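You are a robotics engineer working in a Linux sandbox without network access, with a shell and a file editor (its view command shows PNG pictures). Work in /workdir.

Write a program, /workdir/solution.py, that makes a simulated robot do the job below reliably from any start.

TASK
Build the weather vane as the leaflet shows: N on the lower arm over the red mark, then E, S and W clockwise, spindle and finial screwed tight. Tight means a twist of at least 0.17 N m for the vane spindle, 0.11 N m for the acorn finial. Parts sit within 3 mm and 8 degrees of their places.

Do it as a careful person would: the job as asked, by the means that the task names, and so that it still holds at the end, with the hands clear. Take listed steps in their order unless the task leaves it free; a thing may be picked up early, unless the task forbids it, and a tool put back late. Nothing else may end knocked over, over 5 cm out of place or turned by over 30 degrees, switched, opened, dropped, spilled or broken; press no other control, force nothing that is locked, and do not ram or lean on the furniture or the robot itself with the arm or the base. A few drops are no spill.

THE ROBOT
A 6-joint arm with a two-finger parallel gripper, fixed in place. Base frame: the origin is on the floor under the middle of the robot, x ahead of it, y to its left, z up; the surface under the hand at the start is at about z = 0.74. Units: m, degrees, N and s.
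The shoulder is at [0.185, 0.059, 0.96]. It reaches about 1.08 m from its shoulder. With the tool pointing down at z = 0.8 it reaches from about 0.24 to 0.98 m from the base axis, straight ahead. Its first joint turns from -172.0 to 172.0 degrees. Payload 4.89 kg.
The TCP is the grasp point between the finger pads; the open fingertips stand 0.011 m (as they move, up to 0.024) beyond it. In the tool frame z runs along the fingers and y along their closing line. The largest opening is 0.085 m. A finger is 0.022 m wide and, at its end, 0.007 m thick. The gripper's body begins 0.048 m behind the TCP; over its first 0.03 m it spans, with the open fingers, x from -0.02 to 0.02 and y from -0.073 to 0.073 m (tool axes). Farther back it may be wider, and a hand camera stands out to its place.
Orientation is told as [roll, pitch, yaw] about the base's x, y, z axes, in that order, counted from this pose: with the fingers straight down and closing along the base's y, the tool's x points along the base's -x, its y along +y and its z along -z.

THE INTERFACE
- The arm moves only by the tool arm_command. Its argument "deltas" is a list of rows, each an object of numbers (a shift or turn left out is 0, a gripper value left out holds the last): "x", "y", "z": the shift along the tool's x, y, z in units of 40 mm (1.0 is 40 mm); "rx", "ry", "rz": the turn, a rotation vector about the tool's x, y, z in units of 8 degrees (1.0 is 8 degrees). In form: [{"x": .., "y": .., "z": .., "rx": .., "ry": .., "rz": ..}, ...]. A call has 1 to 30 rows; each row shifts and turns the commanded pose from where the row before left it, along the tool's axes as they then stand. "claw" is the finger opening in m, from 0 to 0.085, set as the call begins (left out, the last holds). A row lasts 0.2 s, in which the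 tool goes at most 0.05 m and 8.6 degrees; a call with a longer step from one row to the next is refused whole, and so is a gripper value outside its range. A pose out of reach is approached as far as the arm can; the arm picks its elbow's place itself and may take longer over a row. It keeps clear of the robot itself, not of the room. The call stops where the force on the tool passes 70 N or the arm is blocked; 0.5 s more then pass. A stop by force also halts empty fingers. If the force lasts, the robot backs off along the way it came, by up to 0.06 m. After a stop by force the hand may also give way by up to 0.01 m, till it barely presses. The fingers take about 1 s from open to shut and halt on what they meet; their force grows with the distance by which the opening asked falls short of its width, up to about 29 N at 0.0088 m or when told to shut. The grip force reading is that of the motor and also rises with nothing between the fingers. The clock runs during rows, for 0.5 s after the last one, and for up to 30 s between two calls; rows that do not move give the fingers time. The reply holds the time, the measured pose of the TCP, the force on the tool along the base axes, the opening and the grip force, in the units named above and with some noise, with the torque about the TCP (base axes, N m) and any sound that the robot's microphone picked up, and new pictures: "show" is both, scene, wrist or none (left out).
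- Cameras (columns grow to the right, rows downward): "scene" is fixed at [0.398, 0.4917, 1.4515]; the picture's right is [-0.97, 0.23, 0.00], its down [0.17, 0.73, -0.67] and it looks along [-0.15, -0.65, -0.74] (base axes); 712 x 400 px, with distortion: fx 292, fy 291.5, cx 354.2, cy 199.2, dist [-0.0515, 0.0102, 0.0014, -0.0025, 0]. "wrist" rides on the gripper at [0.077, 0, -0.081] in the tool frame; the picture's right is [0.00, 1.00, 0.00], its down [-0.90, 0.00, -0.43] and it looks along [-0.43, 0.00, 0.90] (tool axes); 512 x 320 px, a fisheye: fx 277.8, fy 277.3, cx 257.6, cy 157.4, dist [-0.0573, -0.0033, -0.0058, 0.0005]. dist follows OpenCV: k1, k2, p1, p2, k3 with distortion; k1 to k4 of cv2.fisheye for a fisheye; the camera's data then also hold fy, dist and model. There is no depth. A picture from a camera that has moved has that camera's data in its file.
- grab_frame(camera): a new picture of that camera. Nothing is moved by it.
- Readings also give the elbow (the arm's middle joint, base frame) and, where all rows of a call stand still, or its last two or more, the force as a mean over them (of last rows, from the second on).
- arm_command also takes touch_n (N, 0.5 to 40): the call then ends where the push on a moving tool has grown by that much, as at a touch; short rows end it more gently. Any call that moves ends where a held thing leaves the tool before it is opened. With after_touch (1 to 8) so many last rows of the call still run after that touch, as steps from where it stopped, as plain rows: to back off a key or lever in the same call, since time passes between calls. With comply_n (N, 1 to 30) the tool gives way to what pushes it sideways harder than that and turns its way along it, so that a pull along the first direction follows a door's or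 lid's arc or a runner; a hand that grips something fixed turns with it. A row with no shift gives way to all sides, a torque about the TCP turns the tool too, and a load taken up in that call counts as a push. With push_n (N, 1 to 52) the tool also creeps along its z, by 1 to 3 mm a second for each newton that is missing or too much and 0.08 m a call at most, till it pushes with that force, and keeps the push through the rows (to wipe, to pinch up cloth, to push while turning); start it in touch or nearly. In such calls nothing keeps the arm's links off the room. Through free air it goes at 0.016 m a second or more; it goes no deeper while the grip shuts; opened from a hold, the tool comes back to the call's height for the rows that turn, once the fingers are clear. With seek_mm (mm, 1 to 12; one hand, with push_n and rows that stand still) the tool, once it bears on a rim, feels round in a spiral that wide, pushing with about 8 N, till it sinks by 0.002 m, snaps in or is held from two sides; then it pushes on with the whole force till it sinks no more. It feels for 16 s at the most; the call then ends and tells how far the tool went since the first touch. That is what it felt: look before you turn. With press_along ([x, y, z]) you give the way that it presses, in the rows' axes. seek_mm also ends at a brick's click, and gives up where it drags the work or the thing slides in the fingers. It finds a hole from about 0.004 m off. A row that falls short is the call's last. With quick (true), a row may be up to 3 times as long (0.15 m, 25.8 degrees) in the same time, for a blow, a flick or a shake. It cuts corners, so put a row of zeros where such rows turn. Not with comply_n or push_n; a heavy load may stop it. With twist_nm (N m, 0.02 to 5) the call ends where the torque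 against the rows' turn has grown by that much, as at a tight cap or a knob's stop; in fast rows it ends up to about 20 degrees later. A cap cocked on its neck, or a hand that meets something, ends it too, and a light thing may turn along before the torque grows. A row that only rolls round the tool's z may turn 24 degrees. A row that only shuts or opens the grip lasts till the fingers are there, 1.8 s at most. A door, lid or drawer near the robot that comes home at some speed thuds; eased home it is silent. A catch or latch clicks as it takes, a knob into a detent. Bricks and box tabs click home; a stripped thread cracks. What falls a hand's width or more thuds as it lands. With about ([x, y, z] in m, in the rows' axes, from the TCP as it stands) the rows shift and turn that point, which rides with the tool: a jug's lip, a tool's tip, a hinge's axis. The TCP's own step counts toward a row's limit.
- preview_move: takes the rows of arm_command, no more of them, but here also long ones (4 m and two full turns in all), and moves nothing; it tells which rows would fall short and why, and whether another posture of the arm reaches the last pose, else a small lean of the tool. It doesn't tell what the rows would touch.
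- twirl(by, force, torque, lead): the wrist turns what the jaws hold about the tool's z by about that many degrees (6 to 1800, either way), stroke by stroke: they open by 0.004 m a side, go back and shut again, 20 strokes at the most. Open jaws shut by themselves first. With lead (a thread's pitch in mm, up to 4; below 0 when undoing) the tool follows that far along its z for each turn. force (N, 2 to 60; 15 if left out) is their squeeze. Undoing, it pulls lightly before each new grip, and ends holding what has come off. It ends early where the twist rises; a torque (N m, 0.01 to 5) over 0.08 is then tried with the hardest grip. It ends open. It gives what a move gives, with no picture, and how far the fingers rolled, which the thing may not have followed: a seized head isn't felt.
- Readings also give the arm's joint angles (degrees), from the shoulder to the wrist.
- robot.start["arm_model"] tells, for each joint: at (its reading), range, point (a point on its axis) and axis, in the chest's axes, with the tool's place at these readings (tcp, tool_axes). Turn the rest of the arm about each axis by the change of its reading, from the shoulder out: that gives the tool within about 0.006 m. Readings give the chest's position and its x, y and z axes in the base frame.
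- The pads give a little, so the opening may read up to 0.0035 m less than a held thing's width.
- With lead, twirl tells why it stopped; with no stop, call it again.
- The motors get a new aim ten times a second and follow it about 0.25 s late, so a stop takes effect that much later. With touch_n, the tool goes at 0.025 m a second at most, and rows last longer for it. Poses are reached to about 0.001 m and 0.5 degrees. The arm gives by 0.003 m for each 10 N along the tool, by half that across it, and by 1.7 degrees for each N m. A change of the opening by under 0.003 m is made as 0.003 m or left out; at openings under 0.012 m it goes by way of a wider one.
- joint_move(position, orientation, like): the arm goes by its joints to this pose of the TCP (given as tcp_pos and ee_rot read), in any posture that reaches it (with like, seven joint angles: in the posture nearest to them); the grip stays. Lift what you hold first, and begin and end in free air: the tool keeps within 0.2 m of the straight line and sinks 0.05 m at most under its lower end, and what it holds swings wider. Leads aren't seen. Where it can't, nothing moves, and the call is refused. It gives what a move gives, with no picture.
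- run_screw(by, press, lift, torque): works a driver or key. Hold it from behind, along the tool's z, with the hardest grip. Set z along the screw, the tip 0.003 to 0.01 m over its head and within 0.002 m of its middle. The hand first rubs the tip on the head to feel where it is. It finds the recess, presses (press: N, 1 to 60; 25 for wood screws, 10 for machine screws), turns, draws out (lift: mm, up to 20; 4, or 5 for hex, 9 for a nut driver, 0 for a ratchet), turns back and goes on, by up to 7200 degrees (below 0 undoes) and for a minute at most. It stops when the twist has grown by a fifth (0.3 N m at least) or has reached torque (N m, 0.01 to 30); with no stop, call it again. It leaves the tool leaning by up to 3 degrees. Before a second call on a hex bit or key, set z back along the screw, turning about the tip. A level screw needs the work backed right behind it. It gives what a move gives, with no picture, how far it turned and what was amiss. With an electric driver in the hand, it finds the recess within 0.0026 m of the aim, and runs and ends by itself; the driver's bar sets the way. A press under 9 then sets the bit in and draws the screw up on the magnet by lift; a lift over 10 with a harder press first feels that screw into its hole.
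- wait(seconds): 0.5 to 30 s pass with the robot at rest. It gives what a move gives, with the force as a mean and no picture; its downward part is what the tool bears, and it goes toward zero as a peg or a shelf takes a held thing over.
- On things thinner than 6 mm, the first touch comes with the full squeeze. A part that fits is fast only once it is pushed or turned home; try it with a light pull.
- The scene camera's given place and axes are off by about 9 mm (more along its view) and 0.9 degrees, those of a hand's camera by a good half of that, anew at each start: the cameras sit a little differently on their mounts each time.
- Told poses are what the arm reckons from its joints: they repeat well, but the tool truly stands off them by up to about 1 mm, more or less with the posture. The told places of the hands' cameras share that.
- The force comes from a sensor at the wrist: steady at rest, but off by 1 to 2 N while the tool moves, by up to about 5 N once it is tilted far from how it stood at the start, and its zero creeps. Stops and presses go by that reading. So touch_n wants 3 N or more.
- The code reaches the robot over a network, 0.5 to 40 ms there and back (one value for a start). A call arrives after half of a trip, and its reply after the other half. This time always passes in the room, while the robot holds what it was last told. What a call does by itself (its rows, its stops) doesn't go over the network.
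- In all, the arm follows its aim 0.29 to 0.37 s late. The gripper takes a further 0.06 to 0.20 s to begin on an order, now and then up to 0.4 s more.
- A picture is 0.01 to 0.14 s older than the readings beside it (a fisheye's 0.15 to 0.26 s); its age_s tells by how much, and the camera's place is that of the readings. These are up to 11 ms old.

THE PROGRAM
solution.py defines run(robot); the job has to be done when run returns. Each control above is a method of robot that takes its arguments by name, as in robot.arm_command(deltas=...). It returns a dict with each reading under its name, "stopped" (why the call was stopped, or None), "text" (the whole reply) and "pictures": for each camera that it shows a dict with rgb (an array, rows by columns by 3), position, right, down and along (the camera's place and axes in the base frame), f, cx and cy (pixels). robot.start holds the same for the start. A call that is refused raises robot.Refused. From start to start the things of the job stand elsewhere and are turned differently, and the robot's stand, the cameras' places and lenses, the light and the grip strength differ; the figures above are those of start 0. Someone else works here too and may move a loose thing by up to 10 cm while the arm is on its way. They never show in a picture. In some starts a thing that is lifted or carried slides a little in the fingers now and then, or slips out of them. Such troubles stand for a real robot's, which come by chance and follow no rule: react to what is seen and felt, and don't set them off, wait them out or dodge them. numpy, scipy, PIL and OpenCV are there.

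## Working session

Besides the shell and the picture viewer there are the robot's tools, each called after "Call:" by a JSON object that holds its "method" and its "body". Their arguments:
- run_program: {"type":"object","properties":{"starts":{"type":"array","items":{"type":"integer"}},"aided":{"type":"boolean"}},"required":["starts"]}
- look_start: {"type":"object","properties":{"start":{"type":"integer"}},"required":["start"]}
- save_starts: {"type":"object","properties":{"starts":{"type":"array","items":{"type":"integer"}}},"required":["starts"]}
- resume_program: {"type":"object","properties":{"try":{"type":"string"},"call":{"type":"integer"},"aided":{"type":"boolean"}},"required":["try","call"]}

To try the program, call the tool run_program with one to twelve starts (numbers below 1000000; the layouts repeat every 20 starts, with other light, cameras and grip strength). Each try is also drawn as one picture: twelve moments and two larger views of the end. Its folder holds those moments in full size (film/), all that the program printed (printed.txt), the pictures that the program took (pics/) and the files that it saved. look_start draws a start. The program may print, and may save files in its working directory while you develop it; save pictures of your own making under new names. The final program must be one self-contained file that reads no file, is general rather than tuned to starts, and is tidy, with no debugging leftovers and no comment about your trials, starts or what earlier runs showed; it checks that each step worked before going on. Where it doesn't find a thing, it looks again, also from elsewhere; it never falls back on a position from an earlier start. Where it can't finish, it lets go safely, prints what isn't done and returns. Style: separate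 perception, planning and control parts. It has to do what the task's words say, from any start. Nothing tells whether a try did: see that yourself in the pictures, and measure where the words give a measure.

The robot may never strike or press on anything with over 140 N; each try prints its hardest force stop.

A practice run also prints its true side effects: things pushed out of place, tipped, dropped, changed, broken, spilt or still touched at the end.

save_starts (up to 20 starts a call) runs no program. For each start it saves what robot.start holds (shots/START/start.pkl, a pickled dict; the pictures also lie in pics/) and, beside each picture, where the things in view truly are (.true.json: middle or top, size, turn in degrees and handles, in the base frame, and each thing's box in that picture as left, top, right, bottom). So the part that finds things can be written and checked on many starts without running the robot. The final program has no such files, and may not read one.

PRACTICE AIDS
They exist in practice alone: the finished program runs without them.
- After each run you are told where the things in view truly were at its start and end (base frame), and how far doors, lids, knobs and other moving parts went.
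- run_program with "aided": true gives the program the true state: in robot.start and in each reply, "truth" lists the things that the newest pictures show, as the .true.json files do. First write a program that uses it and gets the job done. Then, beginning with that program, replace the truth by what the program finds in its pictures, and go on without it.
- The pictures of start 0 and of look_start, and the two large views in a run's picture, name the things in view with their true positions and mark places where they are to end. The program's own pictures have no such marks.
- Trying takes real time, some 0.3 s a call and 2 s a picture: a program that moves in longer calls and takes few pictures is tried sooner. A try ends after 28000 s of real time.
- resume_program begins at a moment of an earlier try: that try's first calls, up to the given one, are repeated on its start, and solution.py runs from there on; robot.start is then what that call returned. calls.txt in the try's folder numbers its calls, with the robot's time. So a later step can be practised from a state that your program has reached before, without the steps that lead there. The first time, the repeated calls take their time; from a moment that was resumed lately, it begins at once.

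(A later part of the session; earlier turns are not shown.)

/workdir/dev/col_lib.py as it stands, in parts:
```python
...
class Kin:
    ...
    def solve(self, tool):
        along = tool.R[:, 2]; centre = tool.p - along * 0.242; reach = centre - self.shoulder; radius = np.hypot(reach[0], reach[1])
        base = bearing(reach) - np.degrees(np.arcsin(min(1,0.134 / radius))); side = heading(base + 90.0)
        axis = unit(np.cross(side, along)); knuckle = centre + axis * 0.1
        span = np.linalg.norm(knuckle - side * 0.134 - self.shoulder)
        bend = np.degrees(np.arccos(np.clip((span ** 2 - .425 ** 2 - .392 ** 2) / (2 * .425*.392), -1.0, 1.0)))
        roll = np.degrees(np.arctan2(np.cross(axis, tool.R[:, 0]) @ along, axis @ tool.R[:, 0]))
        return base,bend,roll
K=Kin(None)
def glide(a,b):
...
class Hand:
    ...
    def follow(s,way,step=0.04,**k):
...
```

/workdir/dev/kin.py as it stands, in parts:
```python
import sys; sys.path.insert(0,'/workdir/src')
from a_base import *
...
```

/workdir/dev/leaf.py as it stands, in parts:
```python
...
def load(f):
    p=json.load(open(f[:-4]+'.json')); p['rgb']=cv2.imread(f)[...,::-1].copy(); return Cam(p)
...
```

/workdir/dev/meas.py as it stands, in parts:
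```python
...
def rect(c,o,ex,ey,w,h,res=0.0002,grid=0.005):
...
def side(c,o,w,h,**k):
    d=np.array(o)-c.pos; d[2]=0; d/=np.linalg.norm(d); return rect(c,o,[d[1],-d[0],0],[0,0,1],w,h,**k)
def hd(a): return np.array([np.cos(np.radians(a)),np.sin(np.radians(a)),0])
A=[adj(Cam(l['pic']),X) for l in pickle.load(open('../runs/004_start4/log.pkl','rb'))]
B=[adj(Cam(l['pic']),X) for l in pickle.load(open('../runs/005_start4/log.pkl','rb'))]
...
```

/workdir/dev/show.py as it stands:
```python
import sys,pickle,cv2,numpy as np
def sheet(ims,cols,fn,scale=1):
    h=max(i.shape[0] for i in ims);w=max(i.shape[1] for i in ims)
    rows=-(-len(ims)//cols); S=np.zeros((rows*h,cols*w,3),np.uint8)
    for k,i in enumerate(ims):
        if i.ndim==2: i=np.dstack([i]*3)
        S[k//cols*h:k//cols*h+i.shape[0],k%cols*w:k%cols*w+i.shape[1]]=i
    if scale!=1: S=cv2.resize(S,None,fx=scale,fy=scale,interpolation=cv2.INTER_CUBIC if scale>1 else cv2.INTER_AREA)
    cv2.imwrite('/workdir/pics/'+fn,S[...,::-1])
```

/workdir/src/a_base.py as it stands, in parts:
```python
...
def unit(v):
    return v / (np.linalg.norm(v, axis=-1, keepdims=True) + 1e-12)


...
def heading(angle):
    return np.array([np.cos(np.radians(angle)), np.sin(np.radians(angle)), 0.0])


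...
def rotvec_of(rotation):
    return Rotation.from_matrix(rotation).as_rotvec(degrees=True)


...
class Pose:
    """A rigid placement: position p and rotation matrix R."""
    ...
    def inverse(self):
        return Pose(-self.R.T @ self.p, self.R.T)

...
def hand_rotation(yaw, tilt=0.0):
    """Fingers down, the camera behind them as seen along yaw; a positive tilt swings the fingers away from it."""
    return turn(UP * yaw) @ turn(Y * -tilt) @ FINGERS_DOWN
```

View /workdir/pics/a.png

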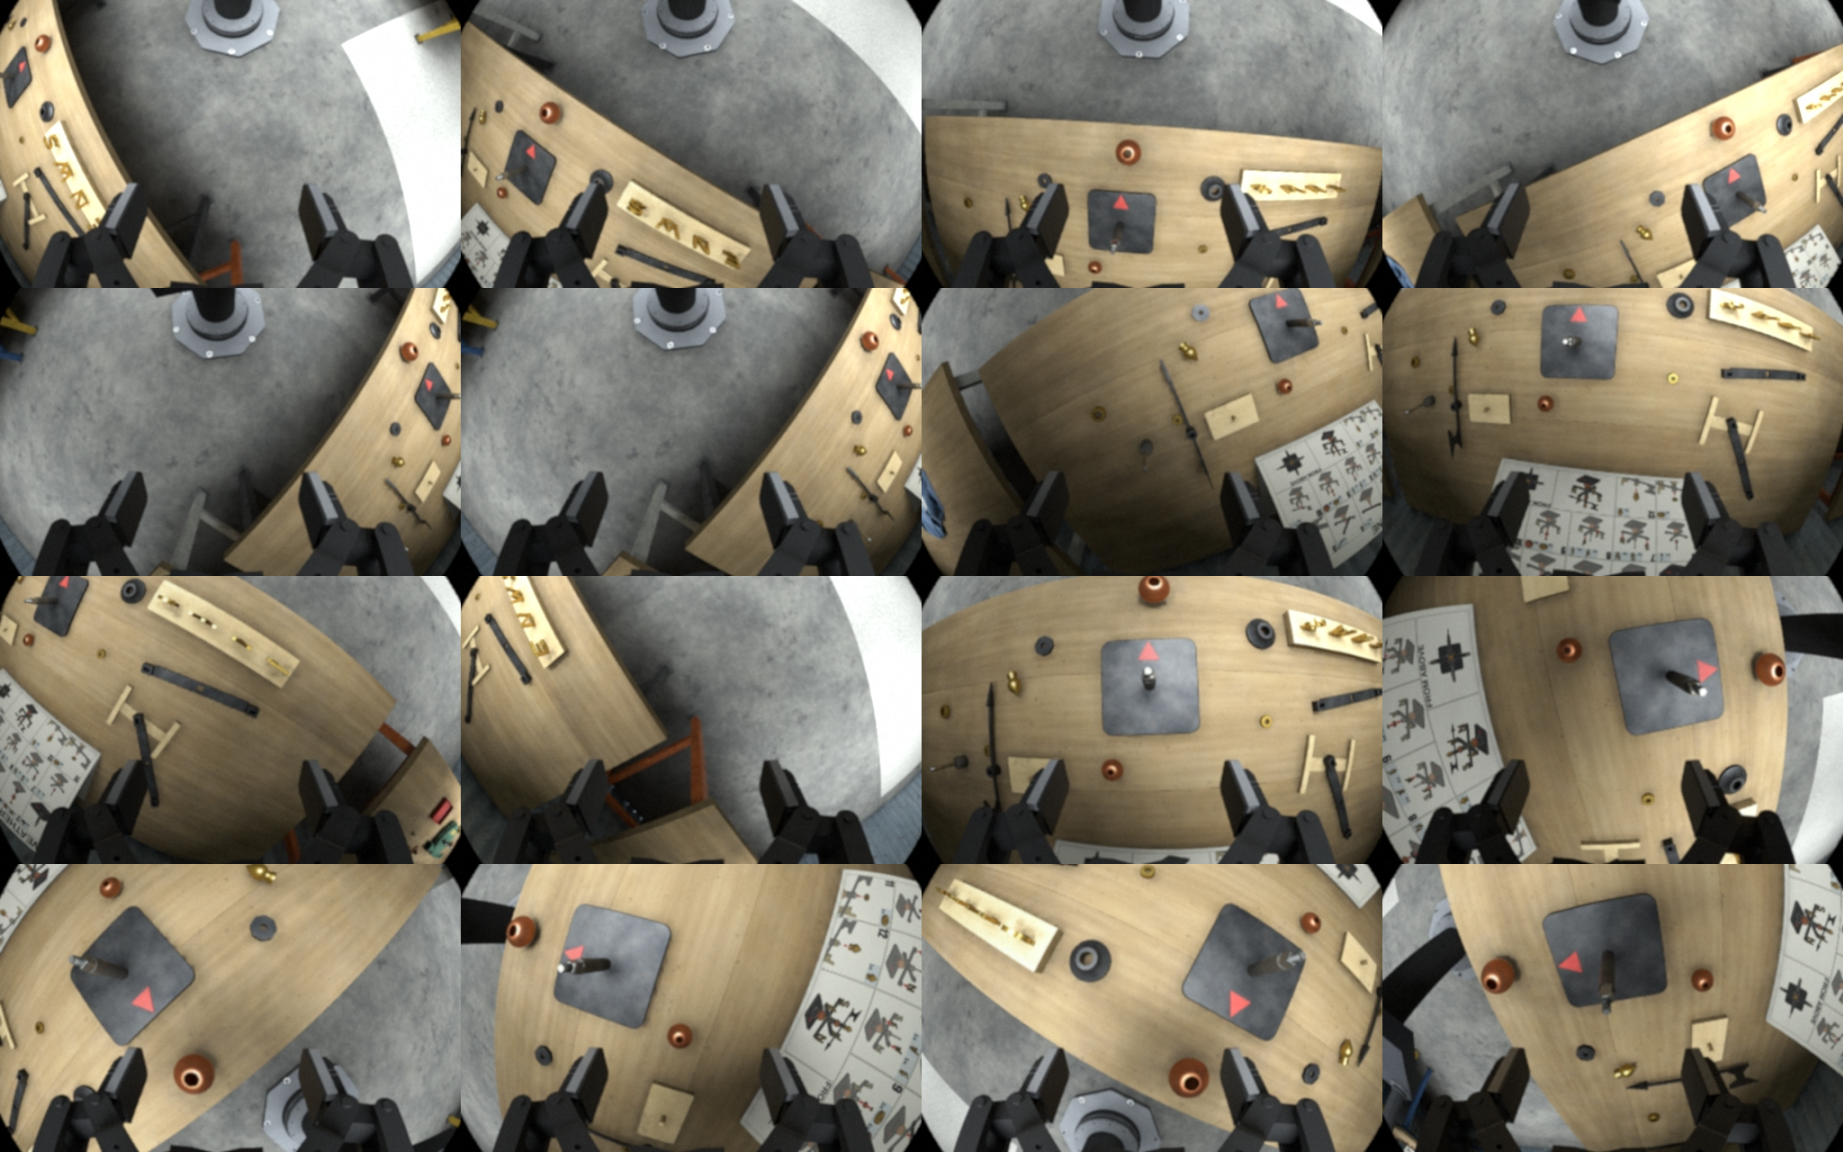

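```bash
cd /workdir; cat > dev/col2.py <<'E'
def rows_of(a,way):
    rows=[]
    for b in way:
        d=a.inverse()*b; a=b; rows.append(dict(zip(('x','y','z','rx','ry','rz'),map(float,[*d.p/0.04,*rotvec_of(d.R)/8]))))
    return rows
def run(robot):
    h=Hand(robot); out=[]; rng=np.random.default_rng(int(abs(h.pose.p[0])*1e4))
    h.follow(glide(h.pose,Pose([0.48,-0.42,1.05],hand_rotation(-45))))
    while len(out)<250:
        az=rng.uniform(-115,30) if len(out)%2 else rng.uniform(-115,-80); r=rng.uniform(0.28,0.95); z=rng.uniform(0.76,1.1)
        p=K.shoulder+heading(az)*r; p[2]=z
        t=Pose(p,hand_rotation(rng.uniform(-180,180),rng.uniform(-50,45) if rng.random()<0.6 else 0))
        b,e,ro=K.solve(t)
        if not(8<e<163 and abs(ro)<172): continue
        way=glide(h.pose,t); way=way[::-1][::max(1,len(way)//14+1)][::-1]
        o=robot.preview_move(deltas=rows_of(h.pose,way))
        out.append((t.p,t.R,(b,e,ro),len(way),{k:v for k,v in o.items() if k not in('truth','pictures')}))
    pickle.dump(out,open('prev.pkl','wb'))
E
cat src/a_base.py src/c_camera.py dev/col_lib.py dev/col2.py > solution.py
```

```text
(no output)
```

Call:
{"method": "run_program", "body": {"starts": [11,3], "aided": true}}

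```text
start 11: the program ran to its end; ended at 7 s after 251 calls; force stops 0; side effects: none; picture: runs/015_start11/film.png
truly, at the start (base frame, m): vane foot middle [0.498, -0.357, 0.803], turned 22.0 degrees; iron skirt middle [0.327, -0.424, 0.751], turned -154.0 degrees; large copper ball middle [0.168, -0.464, 0.761], turned -6.0 degrees; wide brass collar middle [0.296, -0.348, 0.748], turned 51.0 degrees; compass arm middle [0.678, -0.124, 0.76], turned 46.0 degrees; compass arm middle [0.695, -0.239, 0.762], turned -121.0 degrees; iron washer middle [0.426, -0.467, 0.744], turned -149.0 degrees; small copper ball middle [0.312, -0.257, 0.754], turned 60.0 degrees; small brass ring middle [0.285, -0.519, 0.744], turned -67.0 degrees; vane arrow middle [0.025, -0.633, 0.768], turned 128.0 degrees; small brass ring middle [0.194, -0.402, 0.744], turned 26.0 degrees; east letter middle [0.518, -0.039, 0.78], turned -130.0 degrees; north letter middle [0.473, -0.092, 0.78], turned -130.0 degrees; west letter middle [0.427, -0.146, 0.78], turned -130.0 degrees; south letter middle [0.382, -0.199, 0.78], turned -130.0 degrees; vane spindle middle [0.243, -0.684, 0.794], turned -154.0 degrees
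truly, at the end (base frame, m): vane foot middle [0.498, -0.357, 0.803], turned 22.0 degrees; iron skirt middle [0.327, -0.424, 0.751], turned -154.0 degrees; large copper ball middle [0.168, -0.464, 0.761], turned -6.0 degrees; wide brass collar middle [0.296, -0.348, 0.748], turned 51.0 degrees; compass arm middle [0.678, -0.124, 0.76], turned 46.0 degrees; compass arm middle [0.695, -0.239, 0.762], turned -121.0 degrees; iron washer middle [0.426, -0.467, 0.744], turned -149.0 degrees; small copper ball middle [0.312, -0.257, 0.754], turned 60.0 degrees; small brass ring middle [0.285, -0.519, 0.744], turned -67.0 degrees; vane arrow middle [0.025, -0.633, 0.768], turned 128.0 degrees; small brass ring middle [0.194, -0.402, 0.744], turned 26.0 degrees; east letter middle [0.518, -0.039, 0.78], turned -130.0 degrees; north letter middle [0.473, -0.092, 0.78], turned -130.0 degrees; west letter middle [0.427, -0.146, 0.78], turned -130.0 degrees; south letter middle [0.382, -0.199, 0.78], turned -130.0 degrees; vane spindle middle [0.243, -0.684, 0.794], turned -154.0 degrees

start 3: the program ran to its end; ended at 5 s after 251 calls; force stops 0; side effects: none; picture: runs/015_start3/film.png
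truly, at the start (base frame, m): vane foot middle [0.666, -0.38, 0.803], turned -46.0 degrees; iron skirt middle [0.517, -0.23, 0.751], turned -21.0 degrees; large copper ball middle [0.351, -0.54, 0.761], turned 103.0 degrees; wide brass collar middle [0.244, -0.649, 0.748], turned 169.0 degrees; compass arm middle [0.811, -0.144, 0.75], turned 21.0 degrees; compass arm middle [0.887, -0.239, 0.76], turned 60.0 degrees; iron washer middle [0.442, -0.422, 0.744], turned 50.0 degrees; small copper ball middle [0.444, -0.339, 0.754], turned -49.0 degrees; small brass ring middle [0.473, -0.287, 0.744], turned -54.0 degrees; vane arrow middle [0.466, -0.688, 0.768], turned -51.0 degrees; small brass ring middle [0.619, -0.514, 0.744], turned -110.0 degrees; east letter middle [0.765, -0.03, 0.78], turned -148.0 degrees; north letter middle [0.706, -0.067, 0.78], turned -148.0 degrees; west letter middle [0.647, -0.104, 0.78], turned -148.0 degrees; south letter middle [0.587, -0.142, 0.78], turned -148.0 degrees; vane spindle middle [0.33, -0.672, 0.794], turned -133.0 degrees
truly, at the end (base frame, m): vane foot middle [0.666, -0.38, 0.803], turned -46.0 degrees; iron skirt middle [0.517, -0.23, 0.751], turned -21.0 degrees; large copper ball middle [0.351, -0.54, 0.761], turned 103.0 degrees; wide brass collar middle [0.244, -0.649, 0.748], turned 169.0 degrees; compass arm middle [0.811, -0.144, 0.75], turned 21.0 degrees; compass arm middle [0.887, -0.239, 0.76], turned 60.0 degrees; iron washer middle [0.442, -0.422, 0.744], turned 50.0 degrees; small copper ball middle [0.444, -0.339, 0.754], turned -49.0 degrees; small brass ring middle [0.473, -0.287, 0.744], turned -54.0 degrees; vane arrow middle [0.466, -0.688, 0.768], turned -51.0 degrees; small brass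 ring middle [0.619, -0.514, 0.744], turned -110.0 degrees; east letter middle [0.765, -0.03, 0.78], turned -148.0 degrees; north letter middle [0.706, -0.067, 0.78], turned -148.0 degrees; west letter middle [0.647, -0.104, 0.78], turned -148.0 degrees; south letter middle [0.587, -0.142, 0.78], turned -148.0 degrees; vane spindle middle [0.33, -0.672, 0.794], turned -133.0 degrees
```

```bash
cd /workdir/dev; cat > t.py <<'E'
import sys; sys.path.insert(0,'/workdir/src')
from a_base import *
import pickle,glob,re
O=sum([pickle.load(open(f,'rb')) for f in glob.glob('../runs/015*/prev.pkl')],[])
print(len(O)); print(O[1][4]); 
bad=[o for o in O if 'short' in o[4]['text'] and 'no row' not in o[4]['text']]
from collections import Counter
print(Counter(re.sub(r'[-\d.]+','#',o[4]['text'])[:90] for o in O).most_common(8))
E
python3 t.py
```

```text
500
{'stopped': None, 'text': 'every row is in reach', 'every row is in reach': ''}
[('every row is in reach', 369), ("would fall short: row #, # (row #: the arm would meet the robot's body; short by # m and #", 47), ("would fall short: row # (row #: the arm would meet the robot's body; short by # m and # de", 30), ("would fall short: row #, #, # (row #: the arm would meet the robot's body; short by # m an", 28), ("would fall short: row #, #, #, # (row #: the arm would meet the robot's body; short by # m", 17), ("would fall short: row #, #, #, #, # (row #: the arm would meet the robot's body; short by ", 4), ("would fall short: row #, #, #, #, #, # (row #: the arm would meet the robot's body; short ", 3), ('would fall short: row # (row #: joint # at its end (# is at the shoulder); short by # m an', 1)]
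```

```bash
cd /workdir/dev; cat > t.py <<'E'
import sys; sys.path.insert(0,'/workdir/src')
from a_base import *
import pickle,glob,re
O=sum([pickle.load(open(f,'rb')) for f in glob.glob('../runs/015*/prev.pkl')],[])
S=np.array([0.06,0,0.96]); im=np.full((700,1500,3),255,np.uint8); seen=set()
for p,R,(b,e,ro),n,o in O:
    c=p-R[:,2]*.242; side=heading(b+90); k=c+unit(np.cross(side,R[:,2]))*.1-S; r=k@heading(b)
    el=np.degrees(np.arctan2(k[2],r)); span=np.hypot(r,k[2]); j2=90-el-np.degrees(np.arccos((.425**2+span**2-.392**2)/(2*.425*span)))
    bad='short' in o['text']; col=(0,0,255) if bad else (0,160,0)
    cv2.circle(im,(int((b+145)*4.5),int(600-j2*7)),3,col,-1)
    cv2.circle(im,(800+int(e*4),int(600-j2*7)),3,col if b>-95 else (200,200,200),-1)
    if bad and b>-95: print(round(b),round(j2),round(e),p.round(2),R[:,2].round(2),n,o['text'][:110])
for b in range(-140,30,10): cv2.putText(im,str(b),(int((b+145)*4.5)-12,690),0,0.4,0); cv2.line(im,(int((b+145)*4.5),0),(int((b+145)*4.5),680),(220,220,220))
for j in range(-10,90,10): cv2.putText(im,str(j),(0,600-j*7),0,0.4,0)
for e in range(0,170,20): cv2.putText(im,str(e),(800+e*4,690),0,0.4,0)
cv2.imwrite('../pics/a.png',im)
E
python3 t.py | head -20
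```

```text
-70 -56 160 [ 0.32 -0.15  0.95] [ 0.4  -0.34 -0.85] 9 would fall short: row 9 (row 9: the arm would meet the robot's body; short by 0.009 m and 1.0 degrees; no clea
```

View /workdir/pics/a.png

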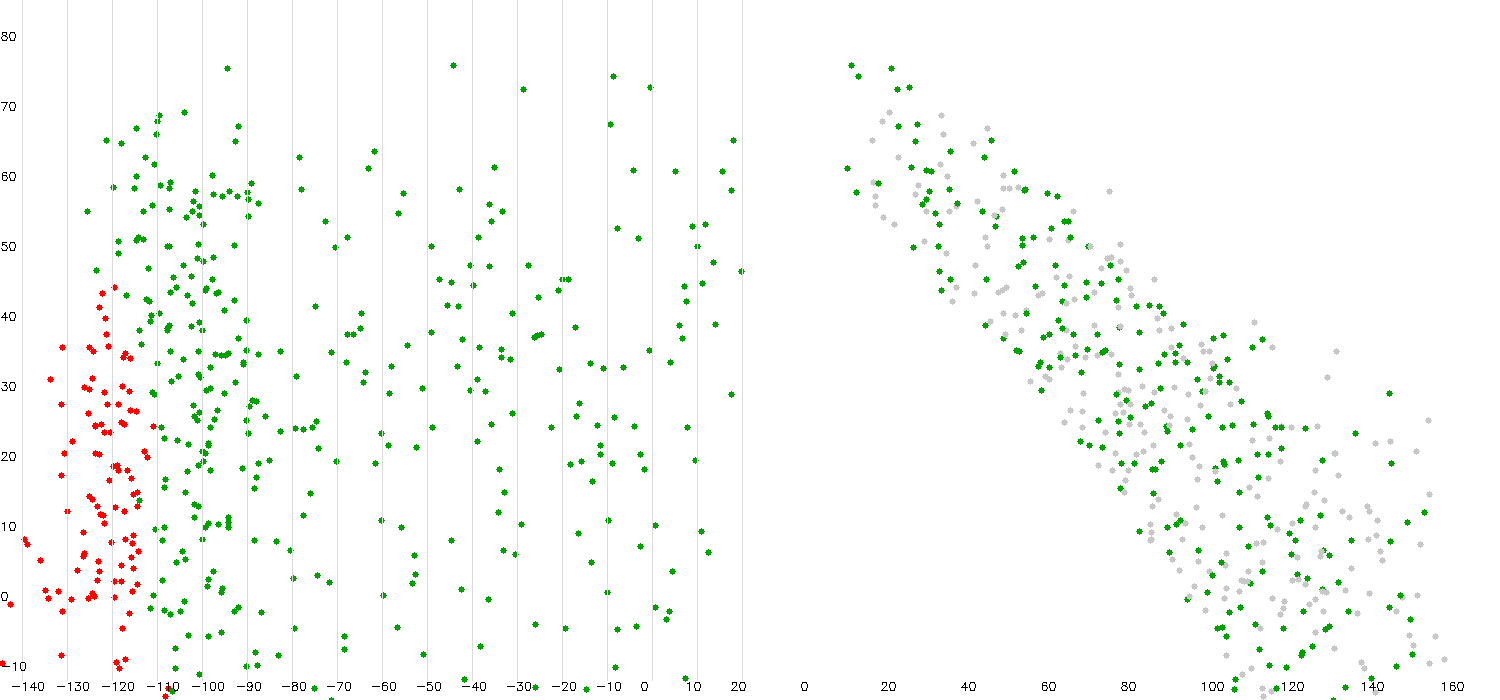

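```bash
cd /workdir/dev; cat > t.py <<'E'
from show import *
ims=[]
for s,i in ((9,7),(16,2),(11,10),(13,10),(7,7),(8,10)):
    D=pickle.load(open(f'../runs/014_start{s}/log.pkl','rb')); rgb=D['log'][i]['pic']['rgb']; f=cv2.GaussianBlur(rgb.astype(np.float32),(0,0),0.7)
    r,g,b=f[...,0],f[...,1],f[...,2]; sat=(r-b)/(r+b+10); m=(sat>0.12)&(r>50)&(r<245); w=np.median(f[m]/g[m][:,None],0); print(s,w,np.median(g[m]))
    c=f/w; y=(c[...,0]+c[...,1])/2+6; ye=(y-6-c[...,2])/y; re=(c[...,0]-c[...,1])/y
    def cm(v): return cv2.applyColorMap(np.clip(128+v*250,0,255).astype(np.uint8),cv2.COLORMAP_TURBO)[...,::-1]
    ims+=[rgb,cm(ye),cm(re)]
sheet(ims,3,'a.png')
E
python3 t.py
```

```text
9 [1.1307313  1.         0.75157344] 126.336235
16 [1.1504648 1.        0.7570235] 166.74481
11 [1.2012373 1.        0.7098628] 89.26232
13 [1.2493598 1.        0.7034576] 94.41604
7 [1.1714398 1.        0.6938313] 140.55655
8 [1.199888  1.        0.6858923] 122.037994
```

View /workdir/pics/a.png

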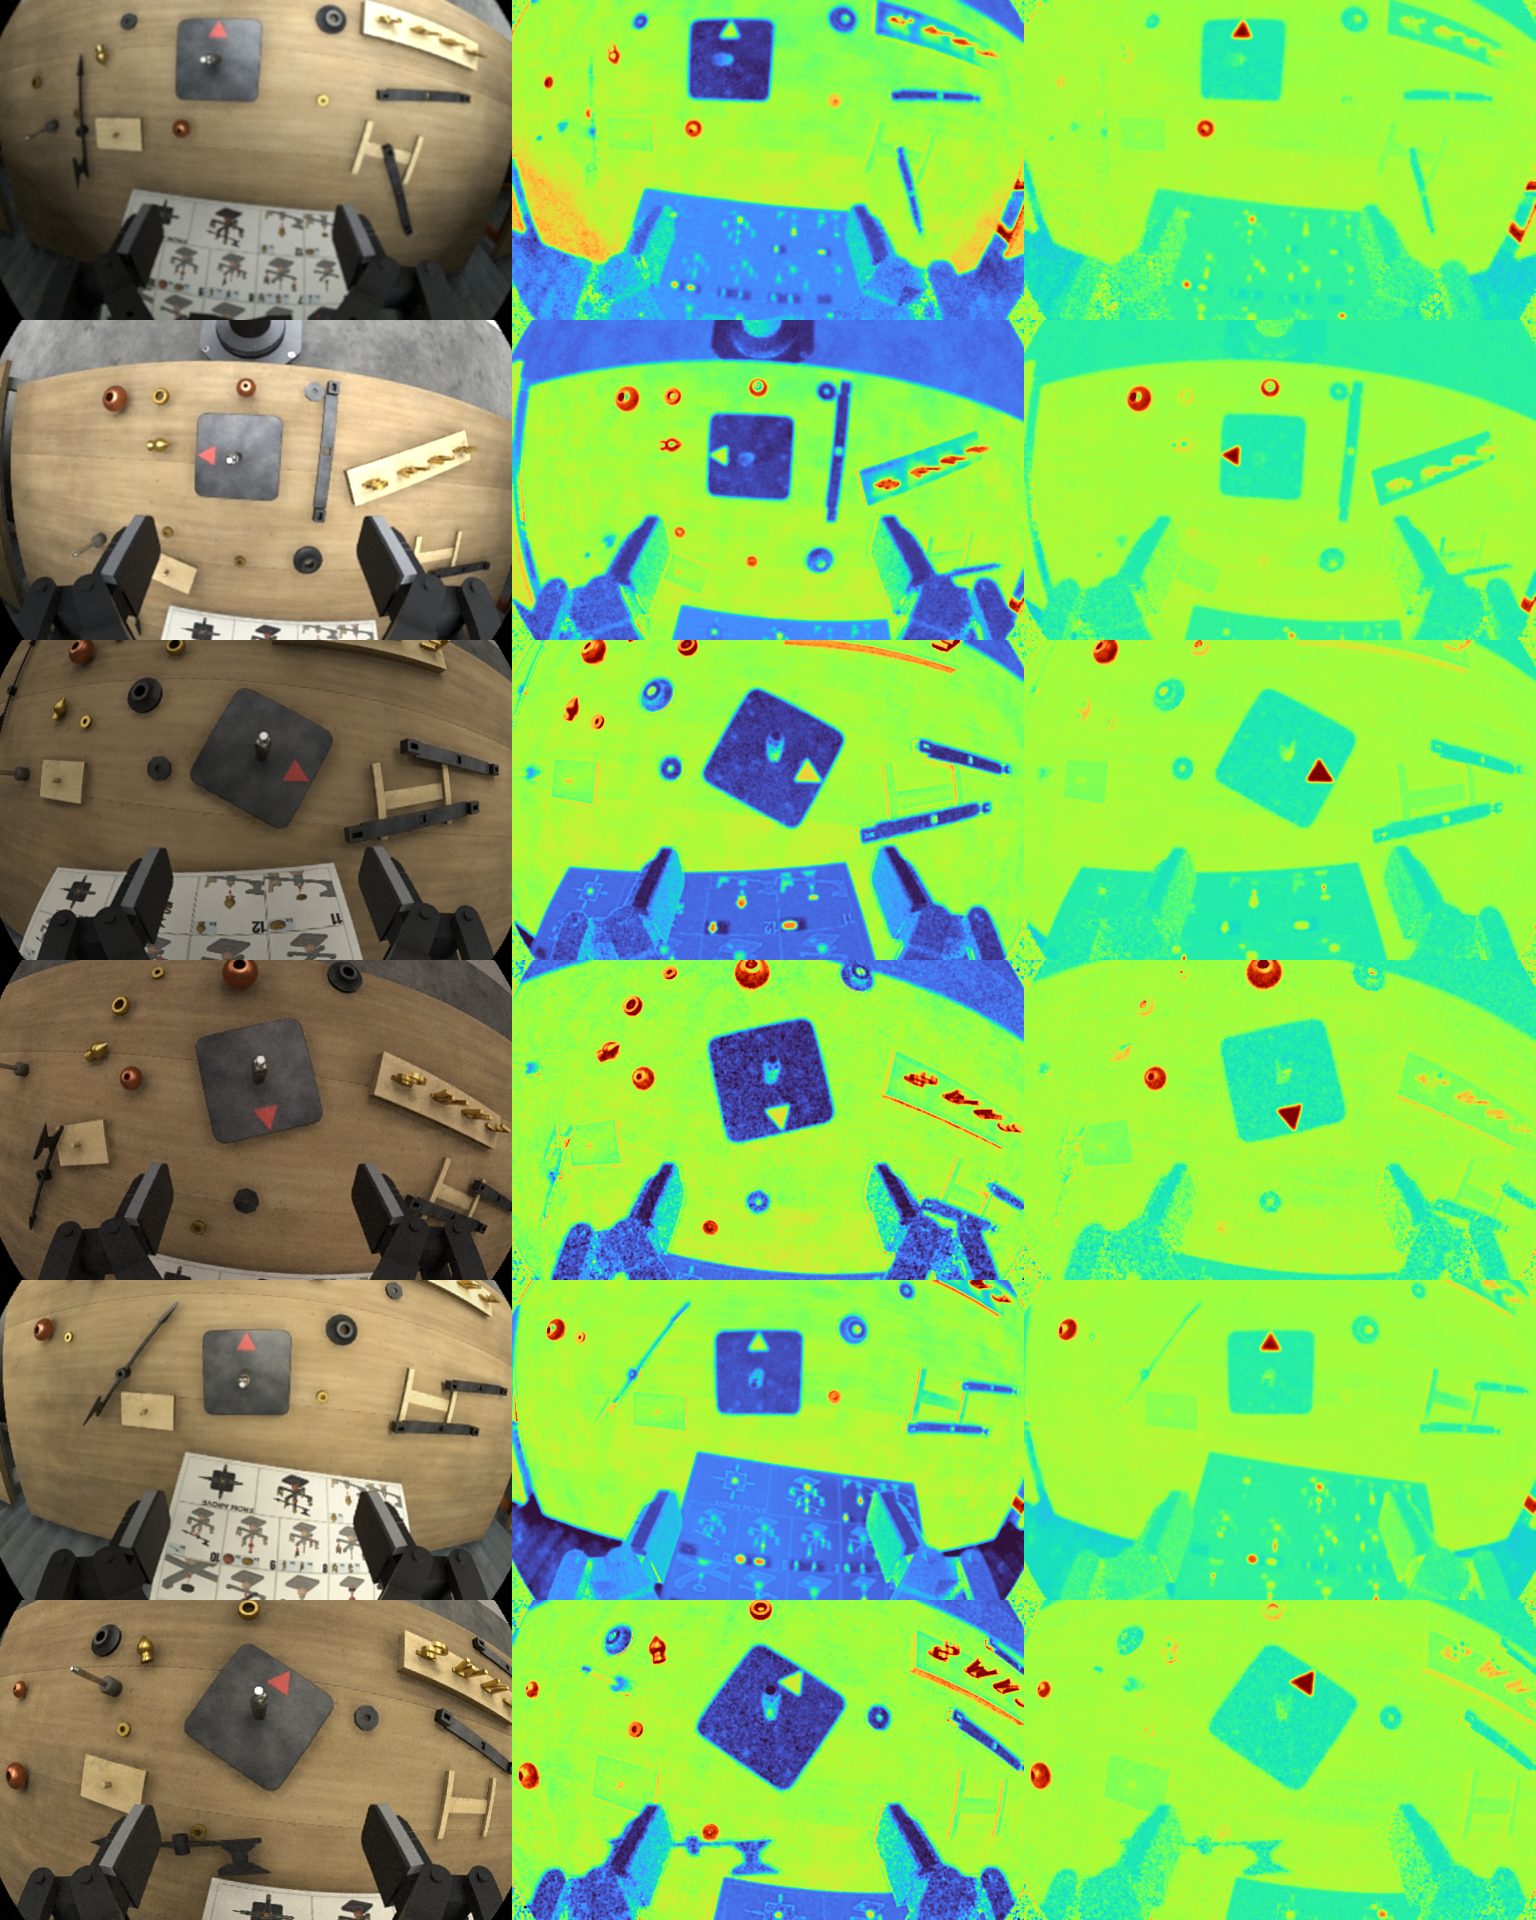

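```bash
cd /workdir/dev; cat > t.py <<'E'
from meas import *
ims=[]
for c,p in ((B[4],(.651,-.01)),(B[4],(.602,-.059)),(B[5],(.552,-.108)),(B[5],(.503,-.158))):
    ims.append(rect(c,[p[0]-0.002,p[1]+0.002,.749],hd(-135),[0,0,1],(-.032,.032),(0.005,.07),res=0.00015))
top=np.hstack(ims)
b=rect(B[3],[.499-0.016,-.541-0.0135,.74],hd(40),[0,0,1],(-.115,.155),(-0.012,.07),res=0.00016)
S=np.zeros((top.shape[0]+b.shape[0],max(top.shape[1],b.shape[1]),3),np.uint8); S[:top.shape[0],:top.shape[1]]=top; S[top.shape[0]:,:b.shape[1]]=b
D=pickle.load(open('../runs/014_start8/log.pkl','rb'))
sheet([S],1,'a.png')
ims=[rect(A[13],[.452,-.38,.752],hd(143),hd(233),(-.075,.075),(-.075,.075),res=0.00018)]
ims+=[np.vstack([side(A[i],[*p,.74],(-.035,.035),(-0.022,.053),res=0.00018) for i,p in q]) for q in (((15,(.415,-.23)),(17,(.31,-.434))),((19,(.22,-.439)),(25,(.382,-.288))))]
sheet([np.hstack([i[:832] for i in ims])],1,'b.png')
E
python3 t.py
```

```text
(no output)
```

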